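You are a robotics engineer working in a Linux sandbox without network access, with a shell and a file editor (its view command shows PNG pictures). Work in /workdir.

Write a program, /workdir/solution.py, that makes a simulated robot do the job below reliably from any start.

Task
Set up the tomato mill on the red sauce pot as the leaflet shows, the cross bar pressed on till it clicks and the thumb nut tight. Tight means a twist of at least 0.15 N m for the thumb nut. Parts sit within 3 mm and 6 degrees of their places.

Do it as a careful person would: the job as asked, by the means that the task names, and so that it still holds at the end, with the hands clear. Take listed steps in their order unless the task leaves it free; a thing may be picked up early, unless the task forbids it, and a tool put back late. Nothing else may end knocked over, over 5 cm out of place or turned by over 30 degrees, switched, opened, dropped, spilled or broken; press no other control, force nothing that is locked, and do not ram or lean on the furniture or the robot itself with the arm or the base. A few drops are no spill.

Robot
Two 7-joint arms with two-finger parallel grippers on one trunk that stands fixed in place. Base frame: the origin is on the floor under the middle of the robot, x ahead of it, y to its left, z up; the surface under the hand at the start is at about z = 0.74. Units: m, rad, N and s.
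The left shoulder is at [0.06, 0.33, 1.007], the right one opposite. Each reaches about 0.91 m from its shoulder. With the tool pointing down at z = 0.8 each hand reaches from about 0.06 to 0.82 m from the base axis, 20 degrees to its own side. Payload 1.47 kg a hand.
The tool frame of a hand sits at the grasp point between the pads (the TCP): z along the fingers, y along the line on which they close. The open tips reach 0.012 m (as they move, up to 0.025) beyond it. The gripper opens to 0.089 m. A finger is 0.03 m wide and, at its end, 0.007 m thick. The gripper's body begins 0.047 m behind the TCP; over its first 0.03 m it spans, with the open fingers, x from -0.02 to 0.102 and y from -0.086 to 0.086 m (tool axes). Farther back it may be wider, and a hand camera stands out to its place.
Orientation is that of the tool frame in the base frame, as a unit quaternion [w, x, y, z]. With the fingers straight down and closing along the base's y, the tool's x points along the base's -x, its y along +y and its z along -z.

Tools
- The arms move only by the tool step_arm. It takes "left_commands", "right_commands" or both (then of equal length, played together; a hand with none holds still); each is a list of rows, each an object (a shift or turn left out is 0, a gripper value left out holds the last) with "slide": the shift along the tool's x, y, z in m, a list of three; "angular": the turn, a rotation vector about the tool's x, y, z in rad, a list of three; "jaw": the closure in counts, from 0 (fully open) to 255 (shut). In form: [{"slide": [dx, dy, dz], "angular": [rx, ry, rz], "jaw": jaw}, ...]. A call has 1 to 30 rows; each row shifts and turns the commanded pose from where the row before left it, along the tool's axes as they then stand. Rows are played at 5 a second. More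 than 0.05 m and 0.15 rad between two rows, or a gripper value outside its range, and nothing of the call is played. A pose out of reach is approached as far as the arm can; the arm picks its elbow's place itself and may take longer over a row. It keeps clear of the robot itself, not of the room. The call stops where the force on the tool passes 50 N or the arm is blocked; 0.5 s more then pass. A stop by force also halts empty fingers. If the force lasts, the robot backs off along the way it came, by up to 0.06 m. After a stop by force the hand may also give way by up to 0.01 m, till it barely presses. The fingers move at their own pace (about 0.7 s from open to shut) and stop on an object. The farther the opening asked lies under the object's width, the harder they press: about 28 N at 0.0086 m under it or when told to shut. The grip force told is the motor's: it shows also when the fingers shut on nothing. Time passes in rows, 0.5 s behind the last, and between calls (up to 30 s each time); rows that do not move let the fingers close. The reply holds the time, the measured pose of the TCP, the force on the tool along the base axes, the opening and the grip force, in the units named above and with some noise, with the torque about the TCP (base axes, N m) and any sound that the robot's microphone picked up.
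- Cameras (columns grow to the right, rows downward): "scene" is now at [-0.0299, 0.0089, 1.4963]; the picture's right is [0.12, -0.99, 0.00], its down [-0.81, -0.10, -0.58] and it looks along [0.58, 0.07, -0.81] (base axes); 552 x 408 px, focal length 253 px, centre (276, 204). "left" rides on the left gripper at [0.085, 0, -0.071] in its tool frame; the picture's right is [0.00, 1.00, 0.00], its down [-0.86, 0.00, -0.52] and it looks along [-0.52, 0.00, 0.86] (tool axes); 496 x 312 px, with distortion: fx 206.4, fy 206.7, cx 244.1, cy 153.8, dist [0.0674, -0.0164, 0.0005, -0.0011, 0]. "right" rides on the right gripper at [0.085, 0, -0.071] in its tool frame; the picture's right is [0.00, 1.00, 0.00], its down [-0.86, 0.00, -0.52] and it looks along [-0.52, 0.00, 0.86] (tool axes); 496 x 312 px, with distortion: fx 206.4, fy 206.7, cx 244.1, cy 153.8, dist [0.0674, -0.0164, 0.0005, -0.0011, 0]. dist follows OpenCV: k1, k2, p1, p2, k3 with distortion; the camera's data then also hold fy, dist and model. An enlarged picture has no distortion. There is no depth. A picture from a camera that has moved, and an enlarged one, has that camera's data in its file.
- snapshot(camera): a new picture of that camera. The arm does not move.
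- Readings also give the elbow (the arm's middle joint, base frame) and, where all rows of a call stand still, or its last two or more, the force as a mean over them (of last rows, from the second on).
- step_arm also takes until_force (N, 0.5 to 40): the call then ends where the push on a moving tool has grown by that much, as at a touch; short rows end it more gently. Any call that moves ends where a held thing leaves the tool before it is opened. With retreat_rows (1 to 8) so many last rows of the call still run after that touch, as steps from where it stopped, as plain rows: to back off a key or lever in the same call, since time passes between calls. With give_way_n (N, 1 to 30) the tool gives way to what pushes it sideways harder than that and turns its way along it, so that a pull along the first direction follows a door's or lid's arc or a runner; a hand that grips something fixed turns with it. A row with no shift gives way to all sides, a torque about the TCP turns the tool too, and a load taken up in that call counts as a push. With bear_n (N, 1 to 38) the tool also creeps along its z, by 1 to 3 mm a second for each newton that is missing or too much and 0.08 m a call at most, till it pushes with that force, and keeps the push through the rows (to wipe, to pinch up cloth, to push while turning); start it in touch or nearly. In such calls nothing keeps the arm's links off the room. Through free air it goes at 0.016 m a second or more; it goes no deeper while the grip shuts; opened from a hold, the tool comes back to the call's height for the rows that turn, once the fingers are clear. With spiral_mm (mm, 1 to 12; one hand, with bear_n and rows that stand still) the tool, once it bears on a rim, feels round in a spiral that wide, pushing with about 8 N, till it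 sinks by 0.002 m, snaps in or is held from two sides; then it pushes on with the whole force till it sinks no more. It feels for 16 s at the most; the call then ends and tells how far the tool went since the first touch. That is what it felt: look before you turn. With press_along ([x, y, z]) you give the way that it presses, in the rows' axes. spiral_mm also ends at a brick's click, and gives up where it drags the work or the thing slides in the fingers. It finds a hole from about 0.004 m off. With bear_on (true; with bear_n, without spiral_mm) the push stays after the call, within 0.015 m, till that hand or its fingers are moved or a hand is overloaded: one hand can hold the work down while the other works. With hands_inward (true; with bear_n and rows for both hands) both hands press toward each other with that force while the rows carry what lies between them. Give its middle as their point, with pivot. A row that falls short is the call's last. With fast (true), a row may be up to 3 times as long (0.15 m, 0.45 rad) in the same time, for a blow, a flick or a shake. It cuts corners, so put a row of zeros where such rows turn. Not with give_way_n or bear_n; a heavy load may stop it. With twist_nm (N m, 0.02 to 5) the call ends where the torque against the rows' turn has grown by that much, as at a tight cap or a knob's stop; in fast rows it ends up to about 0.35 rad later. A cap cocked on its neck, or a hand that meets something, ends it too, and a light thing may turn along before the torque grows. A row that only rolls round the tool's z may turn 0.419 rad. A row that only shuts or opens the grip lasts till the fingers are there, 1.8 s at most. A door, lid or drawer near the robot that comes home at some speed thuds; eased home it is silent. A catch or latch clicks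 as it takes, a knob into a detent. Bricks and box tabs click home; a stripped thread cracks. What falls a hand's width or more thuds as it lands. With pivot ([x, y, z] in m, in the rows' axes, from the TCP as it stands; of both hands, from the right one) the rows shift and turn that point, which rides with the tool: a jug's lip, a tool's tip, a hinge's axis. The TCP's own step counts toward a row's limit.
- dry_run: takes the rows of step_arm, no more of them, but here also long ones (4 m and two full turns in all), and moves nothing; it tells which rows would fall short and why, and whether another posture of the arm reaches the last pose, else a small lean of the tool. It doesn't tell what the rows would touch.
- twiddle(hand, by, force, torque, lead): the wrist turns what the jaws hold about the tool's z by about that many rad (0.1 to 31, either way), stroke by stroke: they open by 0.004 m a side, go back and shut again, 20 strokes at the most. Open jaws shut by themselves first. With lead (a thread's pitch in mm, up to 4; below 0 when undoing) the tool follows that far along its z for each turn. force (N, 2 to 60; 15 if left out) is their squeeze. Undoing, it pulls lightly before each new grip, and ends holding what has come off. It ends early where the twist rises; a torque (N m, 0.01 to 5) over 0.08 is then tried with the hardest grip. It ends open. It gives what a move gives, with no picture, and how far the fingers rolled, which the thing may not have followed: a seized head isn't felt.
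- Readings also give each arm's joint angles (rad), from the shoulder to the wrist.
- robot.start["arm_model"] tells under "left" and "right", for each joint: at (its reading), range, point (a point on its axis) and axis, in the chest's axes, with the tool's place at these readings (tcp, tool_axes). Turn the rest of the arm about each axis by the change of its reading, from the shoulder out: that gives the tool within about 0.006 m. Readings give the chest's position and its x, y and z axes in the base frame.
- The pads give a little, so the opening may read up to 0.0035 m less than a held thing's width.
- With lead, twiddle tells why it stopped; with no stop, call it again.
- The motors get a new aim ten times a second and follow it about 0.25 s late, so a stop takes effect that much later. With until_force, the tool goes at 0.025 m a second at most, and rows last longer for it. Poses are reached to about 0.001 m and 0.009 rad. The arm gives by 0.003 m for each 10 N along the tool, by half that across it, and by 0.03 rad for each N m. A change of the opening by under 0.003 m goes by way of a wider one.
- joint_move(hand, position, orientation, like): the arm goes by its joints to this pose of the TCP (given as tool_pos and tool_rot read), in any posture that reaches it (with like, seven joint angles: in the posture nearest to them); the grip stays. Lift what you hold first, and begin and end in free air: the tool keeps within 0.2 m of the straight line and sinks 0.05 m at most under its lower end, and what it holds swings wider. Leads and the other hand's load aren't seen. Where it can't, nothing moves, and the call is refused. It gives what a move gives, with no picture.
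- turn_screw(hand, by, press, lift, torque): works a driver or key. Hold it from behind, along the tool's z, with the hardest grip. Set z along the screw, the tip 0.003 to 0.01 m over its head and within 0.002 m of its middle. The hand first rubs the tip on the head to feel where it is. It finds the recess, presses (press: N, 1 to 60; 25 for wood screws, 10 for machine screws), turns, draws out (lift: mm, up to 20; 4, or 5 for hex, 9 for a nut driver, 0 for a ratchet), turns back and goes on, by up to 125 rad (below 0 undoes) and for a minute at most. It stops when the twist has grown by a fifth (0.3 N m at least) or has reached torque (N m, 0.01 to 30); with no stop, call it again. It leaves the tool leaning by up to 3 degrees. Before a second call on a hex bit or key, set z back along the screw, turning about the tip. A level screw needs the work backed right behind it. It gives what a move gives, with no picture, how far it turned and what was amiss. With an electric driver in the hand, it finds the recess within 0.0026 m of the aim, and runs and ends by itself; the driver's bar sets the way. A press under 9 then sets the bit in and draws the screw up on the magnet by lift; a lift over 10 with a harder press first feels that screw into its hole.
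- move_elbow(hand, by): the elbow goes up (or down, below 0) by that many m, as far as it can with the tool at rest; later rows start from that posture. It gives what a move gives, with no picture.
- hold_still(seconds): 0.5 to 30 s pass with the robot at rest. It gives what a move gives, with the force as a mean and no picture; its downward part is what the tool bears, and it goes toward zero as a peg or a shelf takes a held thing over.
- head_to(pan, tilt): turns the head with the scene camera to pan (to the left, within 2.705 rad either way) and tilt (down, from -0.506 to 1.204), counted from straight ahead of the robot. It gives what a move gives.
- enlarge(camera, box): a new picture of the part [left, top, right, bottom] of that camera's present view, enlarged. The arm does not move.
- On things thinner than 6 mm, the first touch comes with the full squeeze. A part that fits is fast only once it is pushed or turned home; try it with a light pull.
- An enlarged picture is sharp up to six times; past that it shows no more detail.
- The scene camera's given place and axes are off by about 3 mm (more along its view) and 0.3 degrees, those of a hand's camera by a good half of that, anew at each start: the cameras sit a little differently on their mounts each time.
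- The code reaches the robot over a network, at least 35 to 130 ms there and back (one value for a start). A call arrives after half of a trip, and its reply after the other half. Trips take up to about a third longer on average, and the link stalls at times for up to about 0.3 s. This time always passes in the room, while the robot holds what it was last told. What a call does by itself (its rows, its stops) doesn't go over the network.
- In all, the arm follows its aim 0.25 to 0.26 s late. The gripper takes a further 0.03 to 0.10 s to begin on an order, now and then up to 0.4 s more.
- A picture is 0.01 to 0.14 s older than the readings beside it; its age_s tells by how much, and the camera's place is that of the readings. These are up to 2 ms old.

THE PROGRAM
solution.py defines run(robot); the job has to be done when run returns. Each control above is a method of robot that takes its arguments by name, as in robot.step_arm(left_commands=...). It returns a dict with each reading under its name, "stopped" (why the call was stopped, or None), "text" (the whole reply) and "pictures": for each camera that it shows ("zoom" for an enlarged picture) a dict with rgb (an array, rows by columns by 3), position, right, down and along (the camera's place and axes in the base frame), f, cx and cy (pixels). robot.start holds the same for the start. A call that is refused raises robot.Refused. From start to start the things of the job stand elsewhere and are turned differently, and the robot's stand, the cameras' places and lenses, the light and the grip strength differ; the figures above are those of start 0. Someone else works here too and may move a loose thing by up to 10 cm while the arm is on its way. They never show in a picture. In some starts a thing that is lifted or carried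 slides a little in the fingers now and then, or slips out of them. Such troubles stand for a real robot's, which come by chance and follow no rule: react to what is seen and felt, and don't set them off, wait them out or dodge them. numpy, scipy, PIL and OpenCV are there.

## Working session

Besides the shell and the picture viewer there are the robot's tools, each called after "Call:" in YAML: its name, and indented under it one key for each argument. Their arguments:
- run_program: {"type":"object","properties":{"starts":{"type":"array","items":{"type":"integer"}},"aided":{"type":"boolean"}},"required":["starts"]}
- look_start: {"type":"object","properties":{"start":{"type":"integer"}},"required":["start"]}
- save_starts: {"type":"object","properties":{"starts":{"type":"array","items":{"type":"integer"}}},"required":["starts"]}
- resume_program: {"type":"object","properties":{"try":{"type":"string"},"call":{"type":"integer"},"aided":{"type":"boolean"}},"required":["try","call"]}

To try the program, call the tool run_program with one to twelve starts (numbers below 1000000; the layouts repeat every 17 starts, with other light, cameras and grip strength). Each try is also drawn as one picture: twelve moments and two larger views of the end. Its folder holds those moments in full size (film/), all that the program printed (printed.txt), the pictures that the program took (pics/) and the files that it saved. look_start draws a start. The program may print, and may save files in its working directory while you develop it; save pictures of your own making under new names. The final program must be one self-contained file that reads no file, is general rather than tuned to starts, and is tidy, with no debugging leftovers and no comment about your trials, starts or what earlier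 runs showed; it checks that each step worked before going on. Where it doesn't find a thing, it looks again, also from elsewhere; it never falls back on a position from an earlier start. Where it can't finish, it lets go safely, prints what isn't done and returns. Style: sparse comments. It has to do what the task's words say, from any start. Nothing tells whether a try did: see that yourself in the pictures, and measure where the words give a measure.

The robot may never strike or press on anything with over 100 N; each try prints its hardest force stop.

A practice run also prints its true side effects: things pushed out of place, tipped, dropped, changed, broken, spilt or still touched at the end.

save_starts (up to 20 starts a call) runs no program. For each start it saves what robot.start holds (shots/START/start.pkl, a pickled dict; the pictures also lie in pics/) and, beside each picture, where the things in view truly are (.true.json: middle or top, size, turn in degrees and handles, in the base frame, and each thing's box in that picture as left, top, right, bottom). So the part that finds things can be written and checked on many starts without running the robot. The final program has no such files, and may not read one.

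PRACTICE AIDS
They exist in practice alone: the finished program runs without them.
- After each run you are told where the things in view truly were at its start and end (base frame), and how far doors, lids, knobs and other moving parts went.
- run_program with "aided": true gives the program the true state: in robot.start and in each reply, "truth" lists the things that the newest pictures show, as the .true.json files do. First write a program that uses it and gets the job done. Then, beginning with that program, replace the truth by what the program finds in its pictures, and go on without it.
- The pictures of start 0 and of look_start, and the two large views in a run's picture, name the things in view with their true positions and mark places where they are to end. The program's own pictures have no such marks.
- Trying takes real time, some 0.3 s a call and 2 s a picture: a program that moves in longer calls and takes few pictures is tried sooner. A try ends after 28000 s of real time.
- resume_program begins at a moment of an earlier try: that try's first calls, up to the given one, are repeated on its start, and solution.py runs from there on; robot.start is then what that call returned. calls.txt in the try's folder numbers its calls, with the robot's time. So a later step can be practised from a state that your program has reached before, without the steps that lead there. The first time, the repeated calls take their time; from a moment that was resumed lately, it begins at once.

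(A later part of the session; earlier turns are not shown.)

```bash
cd /workdir; wc -l src/*.py dev/*.py; cat src/10_head.py src/20_shapes.py src/30_vision.py
```

```text
    98 src/10_head.py
   191 src/20_shapes.py
   168 src/30_vision.py
   175 src/40_survey.py
   183 src/50_room.py
   165 src/60_arm.py
   217 src/70_scene.py
   389 src/80_job.py
    12 src/90_run.py
    79 dev/base.py
   219 dev/exp.py
    25 dev/fake.py
    37 dev/kin.py
    42 dev/lib.py
    22 dev/m1.py
    39 dev/m2.py
    31 dev/m3.py
    11 dev/m4.py
    13 dev/m5.py
    13 dev/mont.py
     8 dev/rep.py
    27 dev/run1.py
    29 dev/run2.py
    13 dev/sv.py
    21 dev/t_plan.py
    18 dev/t_survey.py
    89 dev/tail.py
    73 dev/vis.py
  2407 total
"""Sets up the tomato mill on the sauce pot.

Every part is found by matching a model of its shape to the pictures: roughly in the head camera,
then closely in a hand camera. The left hand sets the bowl and stops the crank; the right hand fits the rest.
"""
from itertools import product

import cv2
import numpy as np
from scipy.spatial import cKDTree
from scipy.spatial.transform import Rotation

cv2.setNumThreads(1)

TABLE = 0.74
X, Y, Z = np.eye(3)
MM = 0.001
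DEG = np.pi / 180
TURN = 2 * np.pi


class Setback(Exception):
    """A step did not work; it may be tried again."""


# ---------------------------------------------------------------- frames

def rot(vector):
    return cv2.Rodrigues(np.asarray(vector, float))[0]


def rotvec(R):
    return Rotation.from_matrix(R[:3, :3]).as_rotvec()


def frame(p=(0, 0, 0), R=np.eye(3)):
    T = np.eye(4)
    T[:3, :3], T[:3, 3] = R, p
    return T


def spin(angle, axis=Z):
    return frame(R=rot(angle * axis))


def shifted(T, d):
    return frame(T[:3, 3] + d, T[:3, :3])


def inv(T):
    return frame(-T[:3, 3] @ T[:3, :3], T[:3, :3].T)


def place(T, points):
    return np.asarray(points) @ T[:3, :3].T + T[:3, 3]


def norm(v):
    return np.linalg.norm(v, axis=-1)


def unit(v):
    return v / (norm(v)[..., None] + 1e-12)


def heading(angle):
    return np.stack([np.cos(angle), np.sin(angle), 0 * angle], -1)


def bearing(v):
    return np.arctan2(v[1], v[0])


def wrap(angle, period=TURN):
    return (angle + period / 2) % period - period / 2


def lean(T):
    return np.arccos(np.clip(T[2, 2], -1, 1))


def around(count):
    return np.arange(count) * TURN / count


def spread(span, step):
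    return np.arange(-round(span / step), round(span / step) + 1) * step


def grid(*ranges):
    return np.array(list(product(*ranges)), float)


def pointing(yaw, tilt=0.0):
    """Tool axes with the camera side towards yaw, and the fingers down but leaning that way by tilt."""
    return rot(yaw * Z) @ rot((np.pi - tilt) * Y) @ rot(np.pi * Z)


# ---------------------------------------------------------------- shapes of the things

METAL, RED, BLACK, BROWN, COILS, MIXED = range(6)


def resample(line, step):
    """Cuts each leg of a line (or of a stack of lines) into pieces no longer than step."""
    legs = [np.linspace(a, b, int(np.max(norm(b - a)) / step) + 1, endpoint=False) for a, b in zip(line, line[1:])]
    return np.concatenate(legs + [line[-1:]])


def ring(radius, z, count=48, centre=(0, 0)):
    return heading(np.linspace(0, TURN, count + 1)) * radius + [*centre, z]


def oblong(x0, x1, y0, y1):
    return np.array([[x0, y0], [x1, y0], [x1, y1], [x0, y1]], float)


class Shape:
    """A surface with its outline model. It is built in millimetres; finish() turns it into metres."""

    def __init__(self, step):
        self.step = step
        self.faces, self.paints, self.links, self.creases = [], [], [], []

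    def skin(self, grid, paint, smooth=True):
        a, b, c, d = (g.reshape(-1, 3) for g in (grid[:-1, :-1], grid[:-1, 1:], grid[1:, 1:], grid[1:, :-1]))
        self.faces += [np.stack([a, b, c], 1), np.stack([a, c, d], 1)]
        self.paints += [paint] * (2 * len(a))
        if smooth:
            grid = resample(grid, self.step)
            across = np.gradient(grid, axis=1)
            if np.allclose(grid[:, 0], grid[:, -1]):
                across[:, 0] = across[:, -1] = grid[:, 1] - grid[:, -2]
            g = np.concatenate([grid, unit(np.cross(across, np.gradient(grid, axis=0)))], -1)
            self.links += [np.stack(pair, 2).reshape(-1, 2, 6) for pair in ((g[:, :-1], g[:, 1:]), (g[:-1], g[1:]))]

    def crease(self, line):
        line = resample(np.asarray(line, float), self.step)
        self.creases.append(np.stack([(line[1:] + line[:-1]) / 2, unit(line[1:] - line[:-1])], 1))

    def lathe(self, profile, paint, count=16, T=np.eye(4)):
        """Turns a profile of (radius, height) about z; its sharp corners become creases."""
        profile = np.array(profile, float)
        legs = unit(np.diff(profile, axis=0))
        corners = [0, *(1 + np.flatnonzero((legs[1:] * legs[:-1]).sum(1) < 0.75)), len(legs)]
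        for i, j in zip(corners, corners[1:]):
            run = profile[i:j + 1]
            self.skin(place(T, [ring(r, z, count) for r, z in run]), paint, np.ptp(run[:, 1]) > 0)
        for r, z in profile[corners]:
            if r > 0:
                self.crease(place(T, ring(r, z, 3 * count)))

    def prism(self, outline, z0, z1, paint, T=np.eye(4)):
        loop = np.vstack([outline, outline[:1]])
        middle = 0 * loop + outline.mean(0)
        grid = place(T, [np.c_[xy, [z] * len(xy)] for xy, z in ((middle, z0), (loop, z0), (loop, z1), (middle, z1))])
        self.skin(grid, paint, False)
        for line in (grid[1], grid[2], *grid[1:3, 1:].swapaxes(0, 1)):
            self.crease(line)

    def tube(self, curve, radius, paint):
        """A round wire along a curve that is nowhere upright."""
        side = unit(np.cross(Z, np.gradient(curve, axis=0)))
        self.skin(curve[:, None] + side[:, None] * ring(radius, 0, 6)[:, :1] + Z * ring(radius, 0, 6)[:, 1:2], paint)

    def finish(self):
        faces = np.concatenate(self.faces) * MM
        area = norm(np.cross(faces[:, 1] - faces[:, 0], faces[:, 2] - faces[:, 0])) / 2
        self.faces, paints, area = faces[area > 1e-9], np.array(self.paints)[area > 1e-9], area[area > 1e-9]
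        self.links = np.concatenate(self.links + [np.zeros((0, 2, 6))]) * np.repeat([MM, 1], 3)
        self.creases = np.concatenate(self.creases + [np.zeros((0, 2, 3))]) * [[MM], [1]]
        random = np.random.default_rng(0)
        picks = random.choice(len(area), int(area.sum() / (1.5 * self.step * MM) ** 2), p=area / area.sum())
        self.cloud = (self.faces[picks] * random.dirichlet([1, 1, 1], len(picks))[..., None]).sum(1)
        self.paints = paints[picks]
        self.hull = np.vstack([self.cloud, self.creases[::2, 0]])
        self.centre = (self.hull.min(0) + self.hull.max(0)) / 2
        self.radius = norm(self.hull - self.centre).max()
        return self

    def outline(self, eye):
        """Points of all edges seen from eye, hidden or not, with the direction across each edge."""
        facing = ((eye - self.links[..., :3]) * self.links[..., 3:]).sum(-1)
        turning = facing[:, 0] * facing[:, 1] < 0
        (a, b), facing = self.links[turning].swapaxes(0, 1), facing[turning]
        t = facing[:, :1] / (facing[:, :1] - facing[:, 1:])
        mix = a + t * (b - a)
        bulge = t * (1 - t) / 2 * ((b - a)[:, :3] * (b - a)[:, 3:]).sum(1, keepdims=True)
        points, tangents = self.creases.swapaxes(0, 1)
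        return (np.vstack([mix[:, :3] + bulge * unit(mix[:, 3:]), points]),
                unit(np.vstack([mix[:, 3:], np.cross(tangents, points - eye)])))


def make_pot():
    s = Shape(5)
    s.skin(np.array([ring(r, z, 40) for r, z in ((0, 0), (83, 0), (88.5, 6), (89, 98))]), MIXED)
    s.tube(ring(87.6, 98.5, 96), 2, RED)
    grip = np.array([[86, -25], [108, -24.5], [115, -23], [119, -18], [120.3, -10], [120.4, 0]])
    for side in (1, -1):
        s.tube(np.c_[np.vstack([grip, grip[-2::-1] * [1, -1]]) * side, [81] * 11], 4.5, RED)
    return s.finish()


def make_bowl():
    s = Shape(3.5)
    s.lathe([(53.3, 3.8), (59, 3.8)], METAL, 40)
    s.skin(np.array([ring(r, z, 40) for r, z in ((60.5, 0), (61, 11), (94, 76))]), METAL)
    s.tube(ring(94, 77, 128), 1.1, METAL)
    for side in (1, -1):
        s.prism(oblong(-11.7, 11.7, 93.5 * side, 112 * side), 77.5, 83, METAL)
        s.lathe([(3, 83), (3, 94), (2.6, 95.5), (1.5, 96.6), (0, 97)], METAL, 10, frame([0, 102.3 * side, 0]))
    for angle in (60, 180, 300):
        s.prism(oblong(75, 96.6, -8, 8), 36, 38, METAL, spin(angle * DEG))
    s.prism(oblong(92, 118, -8, 8), 69, 71, METAL)
    s.lathe([(0, 118), (8.8, 118), (10.3, 150), (11.3, 185), (10.8, 198), (8, 203), (0, 205)], BLACK, 12,
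            frame([0, 0, 70], rot(Y * TURN / 4)))
    return s.finish()


def make_disc():
    s = Shape(2.5)
    s.lathe([(0, 0), (58, 0), (58, 3), (7, 3)], METAL, 32)
    s.lathe([(7, 3), (7, 20), (5, 22), (0, 22)], METAL)
    return s.finish()


def make_paddle():
    s = Shape(2)
    s.lathe([(7, 0), (12, 0), (12, 26.5), (10.7, 28), (4.9, 28)], METAL)
    s.lathe([(4.9, 28), (4.9, 40.3), (10.8, 40.3), (10.8, 42.8), (4.9, 42.8), (4.9, 95), (0, 95)], METAL)
    s.prism(oblong(-3.5, 3.5, -3.5, 3.5), 95, 106, METAL)
    s.lathe([(2.85, 106), (2.85, 119), (2, 120), (0, 120)], METAL, 10)
    t = np.linspace(0, 1, 49)
    blade = np.array([heading(t * 336 * DEG) * r + np.outer(3.7 + 21 * t, Z) for r in (12, 55.2)])
    s.skin(blade, METAL, False)
    for line in (blade[1], blade[:, 0], blade[:, -1]):
        s.crease(line)
    return s.finish()


def make_spring():
    s = Shape(2)
    t = np.linspace(0, 1, 105)
    for curve in (ring(7.25, 0.9, 16), ring(7.25, 32.3, 16), heading(t * 6.5 * TURN) * 7.25 + np.outer(0.9 + 31.4 * t, Z)):
        s.tube(curve, 1.25, COILS)
    return s.finish()


def make_bar():
    s = Shape(2)
    s.prism(oblong(-113, 113, -12, 12), 0, 8, METAL)
    for (x, r), z in product(((-103, 3.65), (0, 5.65), (103, 3.65)), (0, 8)):
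        s.crease(ring(r, z, 24, (x, 0)))
    return s.finish()


def make_crank():
    s = Shape(2)
    s.prism(oblong(-11, 91, -11, 11), 0, 12, METAL)
    s.prism(oblong(-4.3, 4.3, -4.3, 4.3), 0, 12, METAL)
    s.lathe([(6, 12), (6.7, 18), (12.4, 29), (13, 31), (13, 42), (12.6, 44.5), (11.3, 46.6), (7, 49), (0, 50.2)], RED, 16,
            frame([80, 0, 0]))
    return s.finish()


def make_nut():
    s = Shape(1.5)
    s.lathe([(3, 0), (8, 0), (8, 4.5)], BLACK)
    lobes = 1 + 0.04 * np.cos(8 * np.linspace(0, TURN, 49))[:, None] * [1, 1, 0]
    rings = np.array([ring(r, z) * lobes for r, z in ((8, 4.3), (12.5, 6), (12.5, 17), (12.2, 17.7), (8, 18.7), (0, 19.2))])
    s.skin(rings, BLACK, False)
    s.skin(rings[1:3], BLACK)
    s.crease(rings[1])
    s.crease(rings[3])
    return s.finish()


def make_board():
    s = Shape(3)
    s.prism(oblong(-110, 110, -45, 45), 0, 12, BROWN)
    for x, r in ((-45, 6), (75, 4.5)):
        s.lathe([(r, 12), (r, 28), (0, 28)], BROWN, 10, frame([x, 0, 0]))
    return s.finish()


SHAPES = dict(pot=make_pot(), bowl=make_bowl(), board=make_board(), disc=make_disc(), paddle=make_paddle(),
              spring=make_spring(), bar=make_bar(), crank=make_crank(), nut=make_nut())


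# ---------------------------------------------------------------- matching shapes to pictures

def hidden(points, faces):
    """Which points lie behind one of the triangles; both are in camera axes."""
    faces = faces[faces[..., 2].min(1) > 0.01]
    u, corners = points[:, :2] / points[:, 2:], faces[..., :2] / faces[..., 2:]
    low, high = corners.min(1), corners.max(1)
    i, j = np.nonzero((u[:, :1] > low[:, 0]) & (u[:, :1] < high[:, 0]) & (u[:, 1:] > low[:, 1]) & (u[:, 1:] < high[:, 1]))
    d = corners[j] - u[i, None]
    share = d[:, [1, 2, 0], 0] * d[:, [2, 0, 1], 1] - d[:, [1, 2, 0], 1] * d[:, [2, 0, 1], 0]
    share /= share.sum(1, keepdims=True) + 1e-18
    covers = (share > -1e-6).all(1) & ((share / faces[j, :, 2]).sum(1) * (points[i, 2] - 0.8 * MM) > 1)
    return np.bincount(i[covers], minlength=len(points)) > 0


class View:
    """An undistorted picture with its camera. mount is the camera's correction, shared by all its pictures."""

    def __init__(self, picture, mount=np.zeros(6), fingers=np.zeros((0, 3, 3))):
        self.rgb, self.mount, self.fingers = picture["rgb"], mount, fingers
        self.f, self.middle = picture["f"], np.array([picture["cx"], picture["cy"]])
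        self.size = np.array(self.rgb.shape[1::-1])
        axes = np.array([picture[key] for key in ("right", "down", "along")]).T
        self.nominal = frame(picture["position"], Rotation.from_matrix(axes).as_matrix())
        lab = cv2.cvtColor(self.rgb.astype(np.float32) / 255, cv2.COLOR_RGB2Lab) * np.float32([1, 1.5, 1.5])
        gy, gx = np.gradient(cv2.GaussianBlur(lab, (0, 0), 0.8), axis=(0, 1))
        self.tensor = np.stack([(gx * gx).sum(2), (gx * gy).sum(2), (gy * gy).sum(2)], -1)
        self.grain = max(4 * np.median(self.tensor[..., 0] + self.tensor[..., 2]), 0.6)
        self.maps = {}

    @property
    def pose(self):
        return self.nominal @ frame(self.mount[:3], rot(self.mount[3:]))

    def pixels(self, local):
        return self.f * local[..., :2] / np.maximum(local[..., 2:], MM) + self.middle

    def project(self, points):
        return self.pixels(place(inv(self.pose), points))

    def on_level(self, pixels, z):
        pose = self.pose
        rays = np.c_[(pixels - self.middle) / self.f, np.ones(len(pixels))] @ pose[:3, :3].T
        return pose[:3, 3] + rays * (z - pose[2, 3]) / rays[:, 2:]

    def edges(self, shape, T, others=(), cell=4):
        """The visible edge points of a shape at T (in its own frame), and the direction across each in the picture."""
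        to_camera = inv(self.pose)
        M = to_camera @ T
        points, across = shape.outline(inv(M)[:3, 3])
        local = place(M, points)
        u = self.pixels(local)
        keep = np.flatnonzero((local[:, 2] > 0.02) & (u > 3).all(1) & (u < self.size - 4).all(1))
        faces = [place(M, shape.faces), place(to_camera, self.fingers)]
        faces += [place(to_camera @ pose, other.faces) for other, pose in others]
        keep = keep[~hidden(local[keep], np.concatenate(faces))]
        keep = keep[np.unique((u[keep] // cell) @ [1, 4096], return_index=True)[1]]
        return points[keep], unit(across[keep] @ M[:2, :3].T)

    def peaks(self, u, across, reach):
        """Offsets and strengths (0 to 1) of the edges that cross each point's normal within reach pixels."""
        steps = np.arange(-np.ceil(reach) - 1, np.ceil(reach) + 1.1, 0.5)
        along = across[:, ::-1] * [1, -1]
        grid = u[:, None, None] + steps[:, None, None] * across[:, None, None] + [[-1.5], [0], [1.5]] * along[:, None, None]
        samples = cv2.remap(self.tensor, grid.reshape(len(u), -1, 2).astype(np.float32), None, cv2.INTER_LINEAR)
        xx, xy, yy = np.moveaxis(samples.reshape(len(u), -1, 3, 3).mean(2), 2, 0)
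        nx, ny = across[:, :1], across[:, 1:]
        energy = xx * nx * nx + 2 * xy * nx * ny + yy * ny * ny
        g = np.sqrt(np.maximum(energy - 4 * (xx + yy - energy), 0))
        a, b, c = g[:, :-2], g[:, 1:-1], g[:, 2:]
        peak = (b > a) & (b >= c)
        return steps[1:-1] + peak * 0.25 * (a - c) / np.minimum(a - 2 * b + c, -1e-6), peak * b * b / (b * b + self.grain)

    def edge_maps(self, blur):
        """For eight directions, how strong an edge of that direction lies within blur pixels."""
        if blur not in self.maps:
            xx, xy, yy = np.moveaxis(self.tensor, 2, 0)
            energy, angle = np.hypot(xx - yy, 2 * xy), np.arctan2(2 * xy, xx - yy)
            disk = cv2.getStructuringElement(cv2.MORPH_ELLIPSE, (2 * blur + 1,) * 2)
            strength = energy / (energy + 3 * self.grain)
            maps = [cv2.dilate(strength * np.maximum(np.cos(angle - np.float32(a)), 0) ** 2, disk) for a in around(8)]
            self.maps[blur] = np.stack([cv2.blur(m, (blur | 1,) * 2) for m in maps])
        return self.maps[blur]

    def sweep(self, shape, T, shifts, blur, others=()):
        """How well the shape's edges are matched at each shift from T."""
        points, across = self.edges(shape, T, others, 2 * blur)
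        if len(points) < 8:
            return np.zeros(len(shifts))
        every = slice(None, None, len(points) // 150 + 1)
        pose = self.pose
        u = self.pixels(place(inv(pose) @ T, points[every]) + (shifts @ pose[:3, :3])[:, None])
        u = np.clip(u + 0.5, 0, self.size - 1).astype(int)
        direction = np.round(bearing(across[every].T) * 8 / np.pi).astype(int) % 8
        return self.edge_maps(blur)[direction, u[..., 1], u[..., 0]].mean(1)


def agreement(views, shape, T, others=()):
    """For each view, the share of the shape's edges that the picture bears out."""
    shares = []
    for view in views:
        points, across = view.edges(shape, T, others)
        if len(points) < 8:
            shares.append(0.0)
            continue
        local = place(inv(view.pose) @ T, points)
        slack = np.hypot(0.8, 0.35 * MM * view.f / local[:, 2:])
        offsets, strengths = view.peaks(view.pixels(local), across, 2 * slack.max())
        shares.append((strengths * np.exp(-0.5 * (offsets / slack) ** 2)).max(1).mean())
    return np.array(shares)


def fit(views, shape, start, doubt, others=(), prior=None, axes=np.eye(3), pivot=None, calibrate=False,
        reaches=(3, 1.5, 0.8)):
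    """Pulls the shape's edges onto those in the views.

    doubt is how far the pose may be from prior: three shifts and three turns about pivot, along the given axes.
    With calibrate, the mount of the views' camera is fitted too.
    """
    T, prior, mount = start, start if prior is None else prior, views[0].mount
    pivot = shape.centre if pivot is None else pivot
    stiffness = np.zeros((12, 12))
    stiffness[:6, :6] = np.kron(np.eye(2), axes) @ np.diag(np.array(doubt) ** -2.0) @ np.kron(np.eye(2), axes.T)
    stiffness[6:, 6:] = np.diag(np.repeat([1.5 * MM, 0.005], 3) ** -2.0)
    for reach in reaches:
        found = []
        for view in views:
            points, across = view.edges(shape, T, others)
            if len(points):
                local = place(inv(view.pose) @ T, points)
                pixel = np.median(local[:, 2]) / view.f
                window, u = max(2, reach * MM / pixel), view.pixels(local)
                offsets, strengths = view.peaks(u, across, window)
                found.append((view, points, across, (u * across).sum(1)[:, None] + offsets, strengths, window, pixel))
        for narrowing in (0.7, 0.55, 0.45, 0.35, 0.3):
            centre = place(T, pivot)
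            H = stiffness.copy()
            g = stiffness @ np.r_[place(prior, pivot) - centre, rotvec(prior @ inv(T)), -mount]
            for view, points, across, targets, strengths, window, pixel in found:
                pose, world = view.pose, place(T, points)
                local = place(inv(pose), world)
                misses = targets - (view.pixels(local) * across).sum(1)[:, None]
                weights = strengths / (1 + (misses / (window * narrowing)) ** 2) ** 2
                best = np.arange(len(points)), weights.argmax(1)
                slope = np.c_[across, -(across * local[:, :2]).sum(1) / local[:, 2]] * view.f / local[:, 2:]
                pull = slope @ pose[:3, :3].T
                J = np.c_[pull, np.cross(world - centre, pull), -slope * calibrate, np.cross(slope, local) * calibrate]
                w = weights[best] / (2 ** 2 + (0.6 * MM / pixel) ** 2)
                H += (J.T * w) @ J
                g += (J.T * w) @ misses[best]
            step = np.linalg.solve(H, g)
            T = frame(centre + step[:3], rot(step[3:6])) @ shifted(T, -centre)
            if calibrate:
                mount += step[6:]
    return T


def scan(views, shape, starts, shifts, step, keep=4):
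    """The best few of the starting poses, each moved by the shift that suits the views best."""
    distances = [norm(place(starts[0], shape.centre) - view.pose[:3, 3]) for view in views]
    blurs = [int(np.clip(0.6 * step * view.f / d + 0.5, 2, 7)) for view, d in zip(views, distances)]
    trials = []
    for T in starts:
        scores = sum(view.sweep(shape, T, shifts, blur) for view, blur in zip(views, blurs))
        trials.append((scores.max(), shifted(T, shifts[scores.argmax()])))
    return [T for _, T in sorted(trials, key=lambda trial: -trial[0])[:keep]]
```

```bash
cd /workdir; cat src/40_survey.py src/50_room.py
```

```text
# ---------------------------------------------------------------- finding the things on the table

def stitch(whole, tiles):
    """Joins enlarged tiles into one picture, all at the exposure of the whole view."""
    f = tiles[0]["f"]
    sizes = np.array([tile["rgb"].shape[1::-1] for tile in tiles])
    middles = np.array([[tile["cx"], tile["cy"]] for tile in tiles])
    middle = middles.max(0)
    size = tuple(int(n) for n in (sizes + middle - middles).max(0))

    def warped(image, picture):
        scale = f / picture["f"]
        return cv2.warpAffine(image.astype(np.float32), np.c_[scale * np.eye(2), middle - scale * np.array(
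            [picture["cx"], picture["cy"]])], size)

    reference = warped(whole["rgb"], whole)
    total, weights = 0.01 * reference, 0.01
    for tile in tiles:
        inside = np.pad(np.ones(np.subtract(tile["rgb"].shape[:2], 4), np.uint8), 2)
        image, weight = warped(tile["rgb"], tile), warped(cv2.distanceTransform(inside, cv2.DIST_L1, 3), tile)
        gain = np.median(reference[weight > 5] / (image[weight > 5] + 0.5), axis=0)
        total, weights = total + image * gain * weight[..., None], weights + weight[..., None]
    return dict(whole, rgb=np.clip(total / weights, 0, 255).astype(np.uint8), f=f, cx=middle[0], cy=middle[1])


def resting(name, R, height=TABLE):
    """The pose with these axes in which the part's middle is over the origin and its lowest point at that height."""
    shape = SHAPES[name]
    return frame(-(R @ shape.centre) * [1, 1, 0] + Z * (height - (shape.hull @ R[2]).min()), R)


def tipped(tilt, directions=1):
    return [rot(tilt * DEG * heading(a)) for a in around(directions)]


def postures(name, unusual):
    """The turns in which a part may lie on the table: the usual ones, or those after a fall."""
    if unusual:
        rests, step = {"paddle": (tipped(116, 8), 10), "disc": (tipped(160), 20), "bar": (tipped(90), 3),
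                       "crank": (tipped(90, 2) + [rot(155 * DEG * Y)], 8), "nut": (tipped(180), 360)}.get(name, ([], 360))
    elif name in ("spring", "nut"):
        return [np.eye(3)] + [rot(a * Z) @ rot(X * TURN / 4) for a in around(20)]
    else:
        rests = [np.eye(3)] + (tipped(13, 6) if name == "paddle" else [])
        step = dict(pot=6, bowl=3, board=4, disc=360, paddle=24, bar=3, crank=6)[name]
    span = 180 if name == "bar" else 360
    return [rot(a * DEG * Z) @ R for R in rests for a in np.arange(0, span, step)]


def settled(name, T):
    """How freely a part that lies at T may be shifted and turned by a fit."""
    if name in ("pot", "bowl", "board"):
        return [0.01, 0.01, 0.0002, 0.002, 0.002, 0.2]
    tilt = 0.1 if name == "paddle" or lean(T) > 0.3 else 0.02
    return [0.01, 0.01, 0.003, tilt, tilt, 0.5]


def ramp(values, zero, one):
    return np.clip((values - zero) / (one - zero), 0, 1)


class Overview:
    """A wide view of the table, in which the things are looked for by colour and outline."""

    # A spot on each thing that shows its colour from every side (mm).
    SPOTS = dict(pot=((120, 0, 81), RED), bowl=((165, 0, 70), BLACK), board=((15, 0, 12), BROWN), disc=((0, 0, 3), METAL),
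                 paddle=((0, 0, 20), METAL), bar=((20, 0, 8), METAL), crank=((80, 0, 37), RED), nut=((0, 0, 12), BLACK),
                 spring=((0, 0, 16), COILS))

    def __init__(self, view):
        self.view = view
        log = np.log(cv2.GaussianBlur(view.rgb.astype(np.float32), (0, 0), 1) + 4)
        wood = grid(np.linspace(0.3, 0.8, 40), np.linspace(-0.45, 0.45, 40), [TABLE])
        u = view.project(wood)
        log -= np.median(self.read(log, wood[(u > 0).all(1) & (u < view.size).all(1)]), axis=0)
        self.light, redness, warmth = log.mean(2), log[..., 0] - log[..., 1], log[..., 0] - log[..., 2]
        grey = np.log(view.rgb.astype(np.float32).mean(2) + 50)
        busy = cv2.blur(np.abs(grey - cv2.GaussianBlur(grey, (0, 0), 1.5)), (5, 5))
        busy = cv2.morphologyEx(busy, cv2.MORPH_OPEN, cv2.getStructuringElement(cv2.MORPH_ELLIPSE, (9, 9)))
        self.white = (self.light > 0.05) & (warmth < -0.2)
        self.colours = np.stack([ramp(warmth, -0.07, -0.2) * ramp(self.light, -1.5, -1.1), ramp(redness, 0.35, 0.6),
                                 ramp(self.light, -0.5, -0.95) * ramp(redness, 0.2, 0.1),
                                 ramp(redness, 0.05, 0.15) * ramp(redness, 0.7, 0.5) * ramp(self.light, -0.3, -0.5),
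                                 ramp(busy, 0.015, 0.06) * ramp(redness, 0.2, 0.08)], -1)
        self.free = np.ones(self.light.shape, np.uint8)

    def read(self, image, points):
        u = np.clip(self.view.project(points) + 0.5, 0, self.view.size - 1).astype(int)
        return image[u[..., 1], u[..., 0]]

    def claim(self, polygons):
        """Keeps what is seen there from being taken for something else."""
        mask = np.zeros_like(self.free)
        for corners in np.clip(self.view.project(polygons), -9999, 9999).round().astype(np.int32):
            cv2.fillConvexPoly(mask, cv2.convexHull(corners), 1)
        self.free[cv2.dilate(mask, np.ones((5, 5), np.uint8)) > 0] = 0

    def table(self):
        """The table's front, right and left edge. Beyond each it is darker: there is the floor, or the wall's shadow."""
        def edge(start, way, length, span, least):
            steps = np.arange(0, length, MM)[:, None] * way + start
            profile = np.median(self.read(self.light, steps[:, None] + np.linspace(0, 1, 120)[:, None] * span), axis=1)
            rise = profile[10:] - profile[:-10]
            return steps[rise.argmax() + 5] if rise.max() > least else steps[0]

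        return (edge([0.15, -0.4, TABLE], X, 0.2, 0.8 * Y, 0.5)[0], edge([0.32, -0.85, TABLE], Y, 0.45, 0.58 * X, 0.15)[1],
                edge([0.32, 0.85, TABLE], -Y, 0.55, 0.4 * X, 0.3)[1])

    def leaflet(self):
        """The corners of the leaflet, which leans back from its lower edge."""
        mask = cv2.morphologyEx(self.white.astype(np.uint8), cv2.MORPH_OPEN, np.ones((7, 7), np.uint8))
        mask = cv2.morphologyEx(mask, cv2.MORPH_CLOSE, np.ones((9, 9), np.uint8))
        count, labels, stats, middles = cv2.connectedComponentsWithStats(mask)
        area = stats[:, cv2.CC_STAT_AREA] * (self.view.on_level(middles, TABLE)[:, 0] > 0.75) * (np.arange(count) > 0)
        if area.max() < 3000:
            return None
        points = self.view.on_level(np.argwhere(labels == area.argmax())[:, ::-1], TABLE)
        left, right = (points[(points @ [-1, side, 0]).argmax()] for side in (0.7, -0.7))
        along = unit(left - right)
        left, right, up = left + 0.008 * along, right - 0.008 * along, 0.193 * np.cross(along, Z) + 0.265 * Z
        return np.array([left, right, right + up, left + up]) - 0.006 * X

    def cans(self, table):
        """Columns of points that fill the room of the red-labelled cans at the back."""
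        red = cv2.erode((self.colours[..., RED] * self.free > 0.9).astype(np.uint8), np.ones((3, 3), np.uint8))
        points = self.view.on_level(np.argwhere(red)[:, ::-1], TABLE)
        points = np.unique(points[(points[:, 0] > 0.7) & (points[:, 1] > 0.1) & (points[:, 1] < table[2])].round(2), axis=0)
        return points[:, None] + np.arange(0, 0.14, 0.02)[:, None] * Z

    def tint(self, name, T, shifts):
        """How well the colours under the part, shifted from T, are its own."""
        shape = SHAPES[name]
        groups = [shape.cloud[shape.paints == paint][:24] for paint in range(MIXED)]
        shares = []
        for paint, points in enumerate(groups):
            if len(points):
                spots = place(T, points) + shifts[:, None]
                shares.append(np.where(self.read(self.free, spots), self.read(self.colours[..., paint], spots), 0.35).mean(1))
        return np.mean(shares, axis=0)

    def search(self, name, table, others=(), unusual=False):
        """The likeliest poses of a part, best first, each with its score."""
        shape, view = SHAPES[name], self.view
        spot, paint = np.array(self.SPOTS[name][0]) * MM, self.SPOTS[name][1]
        likely = cv2.dilate((self.colours[..., paint] * self.free > 0.5).astype(np.uint8), np.ones((3, 3), np.uint8))
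        stride = 4 if shape.radius > 0.1 else 3
        pixels = np.argwhere(likely[::stride, ::stride])[:, ::-1] * stride
        trials = []
        for R in postures(name, unusual):
            T = resting(name, R)
            shifts = view.on_level(pixels, place(T, spot)[2]) - place(T, spot)
            foot = T[:2, 3] + shifts[:, :2]
            shifts = shifts[(foot > table[:2]).all(1) & (foot < [0.98, table[2] - 0.025]).all(1)]
            tints = self.tint(name, T, shifts)
            shifts, tints = shifts[tints > 0.45], tints[tints > 0.45]
            cells = (shifts // 0.12) @ [1, 100, 0]
            for cell in np.unique(cells):
                group, tint = shifts[cells == cell], tints[cells == cell]
                trials.append((tint.max(), shifted(T, group.mean(0)), group - group.mean(0), tint))
        scored = []
        for _, T, shifts, tint in sorted(trials, key=lambda trial: -trial[0])[:150 if shape.radius > 0.12 else 400]:
            scores = view.sweep(shape, T, shifts, stride - 1) * tint
            scored.append((scores.max(), shifted(T, shifts[scores.argmax()])))
        found, tried = [], []
        for _, T in sorted(scored, key=lambda entry: -entry[0]):
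            middle = place(T, shape.centre)
            if len(tried) < 8 and sum(norm(middle - p) < 0.03 for p in tried) < 4:
                tried.append(middle)
                doubt = np.minimum(settled(name, T), [1, 1, 0.001, 1, 1, 1])
                T = fit([view], shape, T, doubt, reaches=(5, 3, 2))
                share = max(agreement([view], shape, T)[0], agreement([view], shape, T, others)[0] - 0.05)
                found.append((share * self.tint(name, T, np.zeros((1, 3)))[0], T))
        return sorted(found, key=lambda entry: -entry[0])


# ---------------------------------------------------------------- reach and clearance

OPEN = 0.0889
TIP = 0.0245
PAD = 0.0155
LINK = 0.05
SWIVELS = (0, 0.35, 0.7, 1.0)
CORNERS = grid((0, 1), (0, 1), (0, 1))


def hand_boxes(gap):
    """One half of the gripper as boxes in its tool frame, pad first; the other half is its mirror image in y."""
    g, tip = gap / 2 / MM, 25 - 13 * (gap / OPEN) ** 2.6
    return np.array([[(-15.5, g, tip - 40), (15.5, g + 7.5, tip)], [(-11, g + 5, -25), (11, g + 16, tip - 8)],
                     [(-20, g, -33), (20, g + 32, -20)], [(-20, g, -70), (20, min(g + 51, 87), -33)],
                     [(-37, 0, -150), (37, 53, -45)], [(70, 0, -100), (115, 20, -55)],
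                     [(30, 0, -130), (90, 20, -80)], [(-60, 0, -125), (0, 25, -78)]]) * MM


def hand_corners(gap):
    boxes = hand_boxes(gap)
    half = boxes[:, :1] + CORNERS * (boxes[:, 1:] - boxes[:, :1])
    return np.hstack([half, half * [1, -1, 1]])


def hand_gaps(tool, gap, cloud):
    """How near each of the gripper's boxes comes to the points."""
    local = place(inv(tool), cloud[norm(cloud - place(tool, -0.06 * Z)) < 0.18])
    local[:, 1] = abs(local[:, 1])
    low, high = hand_boxes(gap).swapaxes(0, 1)
    return norm(np.maximum(low - local[:, None], local[:, None] - high).clip(0)).min(0, initial=1)


def finger_faces(gap):
    sides = np.array([(0, 1, 3, 2), (4, 5, 7, 6), (0, 1, 5, 4), (2, 3, 7, 6), (0, 2, 6, 4), (1, 3, 7, 5)])
    return hand_corners(gap)[:3].reshape(-1, 8, 3)[:, np.vstack([sides[:, :3], sides[:, [0, 2, 3]]])].reshape(-1, 3, 3)


class Chain:
    """The kinematics of one arm, for many postures at once."""

    def __init__(self, start, side):
        model, chest = start["arm_model"][side], np.array(start["chest position"])
        self.zero, self.limits = np.array(model["at"]), np.array(model["range"])
        self.points, self.axes = model["point"] + chest, unit(np.array(model["axis"]))
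        self.tool = frame(model["tcp"] + chest, Rotation.from_matrix(np.transpose(model["tool_axes"])).as_matrix())
        self.shoulder = self.points[0]

    def forward(self, q):
        """The tool's poses, and the joints' places and axes."""
        T, points, axes = np.tile(np.eye(4), (len(q), 1, 1)), [], []
        for point, axis, angle in zip(self.points, self.axes, (q - self.zero).T):
            points.append(T[:, :3, :3] @ point + T[:, :3, 3])
            axes.append(T[:, :3, :3] @ axis)
            R = Rotation.from_rotvec(np.outer(angle, axis)).as_matrix()
            T[:, :3, :3] = T[:, :3, :3] @ R
            T[:, :3, 3] = points[-1] - T[:, :3, :3] @ point
        return T @ self.tool, np.stack(points, 1), np.stack(axes, 1)

    def solve(self, poses, swivel):
        """Joint angles for the poses, with the third joint at swivel, and which of them are good."""
        sense, free = np.sign(self.axes[0, 2]), [0, 1, 3, 4, 5, 6]
        azimuth = bearing((poses[:, :3, 3] - 0.25 * poses[:, :3, 2] - self.shoulder).T)
        roll = np.arctan2(poses[:, 1, 0] + poses[:, 0, 1], poses[:, 0, 0] - poses[:, 1, 1]) - azimuth
        q = np.tile([0, 0.2, swivel, 1.6, 0, 1.2, 0], (len(poses), 1))
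        q[:, 0], q[:, 6] = sense * azimuth, -sense * roll
        busy = np.arange(len(poses))
        for _ in range(25):
            T, points, axes = self.forward(q[busy])
            turn = Rotation.from_matrix(poses[busy, :3, :3] @ T[:, :3, :3].swapaxes(1, 2)).as_rotvec()
            miss = np.c_[poses[busy, :3, 3] - T[:, :3, 3], 0.3 * turn]
            J = np.concatenate([np.cross(axes, T[:, None, :3, 3] - points), 0.3 * axes], 2)[:, free]
            step = np.linalg.solve(J @ J.swapaxes(1, 2) + 1e-4 * np.eye(6), J @ miss[..., None])[..., 0]
            q[busy[:, None], free] += step * 0.5 / np.maximum(abs(step).max(1, keepdims=True), 0.5)
            busy = busy[norm(miss) > 0.3 * MM]
            if not len(busy):
                break
        q[:, 6] = wrap(q[:, 6])
        good = (q > self.limits[:, 0] + 0.08).all(1) & (q < self.limits[:, 1] - 0.08).all(1) & (q[:, 3] > 0.45)
        good[busy] = False
        return q, good

    def links(self, q):
        """The middles of balls of radius LINK that cover the arm, with the housings that stand out from its joints."""
        T, P, A = self.forward(q)
        return np.stack([P[:, 2], *(P[:, 3] - d * A[:, 3] for d in (0, 0.04, 0.08)),
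                         *(P[:, 5] - d * A[:, 4] for d in (0, 0.1, 0.15, 0.2)), P[:, 5] - 0.068 * A[:, 5],
                         P[:, 5] - 0.045 * A[:, 5] - 0.06 * A[:, 4],
                         *(P[:, 6] - d * T[:, :3, 2] for d in (0, 0.06, 0.12))], 1)


def strain(gaps, least, ample):
    """A cost that is nothing where the gaps are ample, and prohibitive where one is under the least."""
    return (ramp(gaps, ample, least) ** 2 + (gaps < least) * (100 + (least - gaps) / MM)).sum(-1)


class Obstacles:
    """The table, the wall on the right and a cloud of points, with the cost of coming near them."""

    LEAST = np.array([1, 1, 3, 4, 4, 4, 4, 4]) * MM
    AMPLE = np.array([5, 6, 15, 20, 20, 20, 20, 20]) * MM

    def __init__(self, wall, cloud):
        self.wall, self.cloud, self.tree = wall, cloud, cKDTree(cloud)

    def gaps(self, points):
        nearest = self.tree.query(points, distance_upper_bound=0.1)[0]
        return np.minimum(nearest, np.minimum(points[..., 1] - self.wall, points[..., 2] - TABLE))

    def of_links(self, links):
        return strain((self.gaps(links) - LINK).min(-1, keepdims=True), 0.005, 0.04)

    def of_hand(self, tool, gap, care=0.0):
        corners = place(tool, hand_corners(gap)).min(1)
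        gaps = np.minimum(hand_gaps(tool, gap, self.cloud), np.minimum(corners[:, 1] - self.wall, corners[:, 2] - TABLE))
        return strain(gaps, self.LEAST + care / 3, self.AMPLE + care)

    def of_load(self, points):
        return strain(self.gaps(points).min(keepdims=True), 0.005, 0.025)

    def room(self, points, above=TABLE):
        """How far the points are, seen from above, from all that stands higher than that."""
        return cKDTree(self.cloud[self.cloud[:, 2] > above, :2]).query(points[..., :2])[0]


# ---------------------------------------------------------------- ways to hold the parts

# Where the pads pinch a part, how thick it is there and how far beyond that the tips reach (mm),
# and how much the hand may pitch about the closing line when the part is to be fitted (degrees).
PINCHES = dict(disc=((0, 0, 13), 14, 8, 30), paddle=((0, 0, 82), 9.8, 12, 45), spring=((0, 0, 22), 17, 6.5, 60),
               bar=((0, 0, 4), 24, 3, 0), crank=((8, 0, 6), 22, 4.5, 15), nut=((0, 0, 12), 25.8, 7.5, 30),
               bowl=((87.5, 0, 63), 4.3, 14, 30), pot=((88, 0, 85), 5.3, 14, 30))


def aliases(name, T):
    """The poses that cannot be told from T and matter for the grip."""
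    if name in ("spring", "bar"):
        return [T, T @ frame(2 * SHAPES[name].centre[2] * Z, rot(np.pi * Y))]
    return [T]


def pinches(name, T, makeshift):
    """Frames on the part with z along the fingers and y across the pads, each with a cost and the thickness there."""
    spot, width = np.array(PINCHES[name][0]) * MM, PINCHES[name][1] * MM
    level = bearing(T[2]) + around(24)
    straight = frame(spot, pointing(0))
    if name == "bowl":
        wall = frame(spot, rot(25 * DEG * Y) @ pointing(TURN / 4))
        angles = (28, -28, 180, 45, -45, 150, -150)
        return [(0.5 * (abs(a) > 30), spin(a * DEG) @ wall @ spin(flip), width) for a in angles for flip in around(2)]
    if name == "pot":
        wall = frame(spot, pointing(TURN / 4))
        return [(0, spin(a) @ wall @ spin(flip), width) for a in around(24) for flip in around(2)]
    if name == "bar":
        offsets = (0, 0.03, -0.03, 0.06, -0.06) if makeshift else (0,)
        return [(20 * abs(x), frame(x * X) @ straight @ spin(flip), width) for x in offsets for flip in around(2)]
    if name == "crank":
        knob = [(0.5, frame([0.08, 0, 0.036], pointing(a)), 0.026) for a in level] if makeshift else []
        return [(0.1 * flip, straight @ spin(flip), width) for flip in around(2)] + knob
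    drops = (0, 0.003, 0.006) if name == "spring" and lean(T) > 1 else (0,)
    return [(50 * drop, spin(a) @ frame(-drop * Z) @ straight, width) for a in level for drop in drops]


def grips(name, T, makeshift=False):
    """Tool poses for picking up the part at T, each with its cost and the thickness gripped.

    A makeshift grip only has to do for setting the part down elsewhere.
    """
    _, _, reach, most = PINCHES[name]
    floor = place(T, SHAPES[name].hull)[:, 2].min() + 1.8 * MM
    found = []
    for (cost, site, width), pitch in product(pinches(name, T, makeshift), np.arange(-90, 91, 15)):
        P = T @ site @ spin(pitch * DEG, Y)
        down = unit(-P[2, :3] * [1, 0, 1])
        bite = min(reach * MM, P[2, 3] - floor - abs(P[2, 1]) * (width / 2 + 0.012))
        if (makeshift or abs(pitch) <= most) and -P[2, 2] > 0.3 and abs(P[2, 1]) < 0.45 and bite > 1.2 * MM:
            # The pads' lowest corner goes that far under the pinch.
            across = PAD * np.clip(1.2 * down[0], -0.85, 0.85)
            corner = np.array([across, 0, TIP]) + (PAD - abs(across)) * abs(down[0]) * down
            found.append((cost + (pitch / 30) ** 2 + 3 * P[2, 1] ** 2, P @ frame(bite * down - corner), width))
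    return found
```

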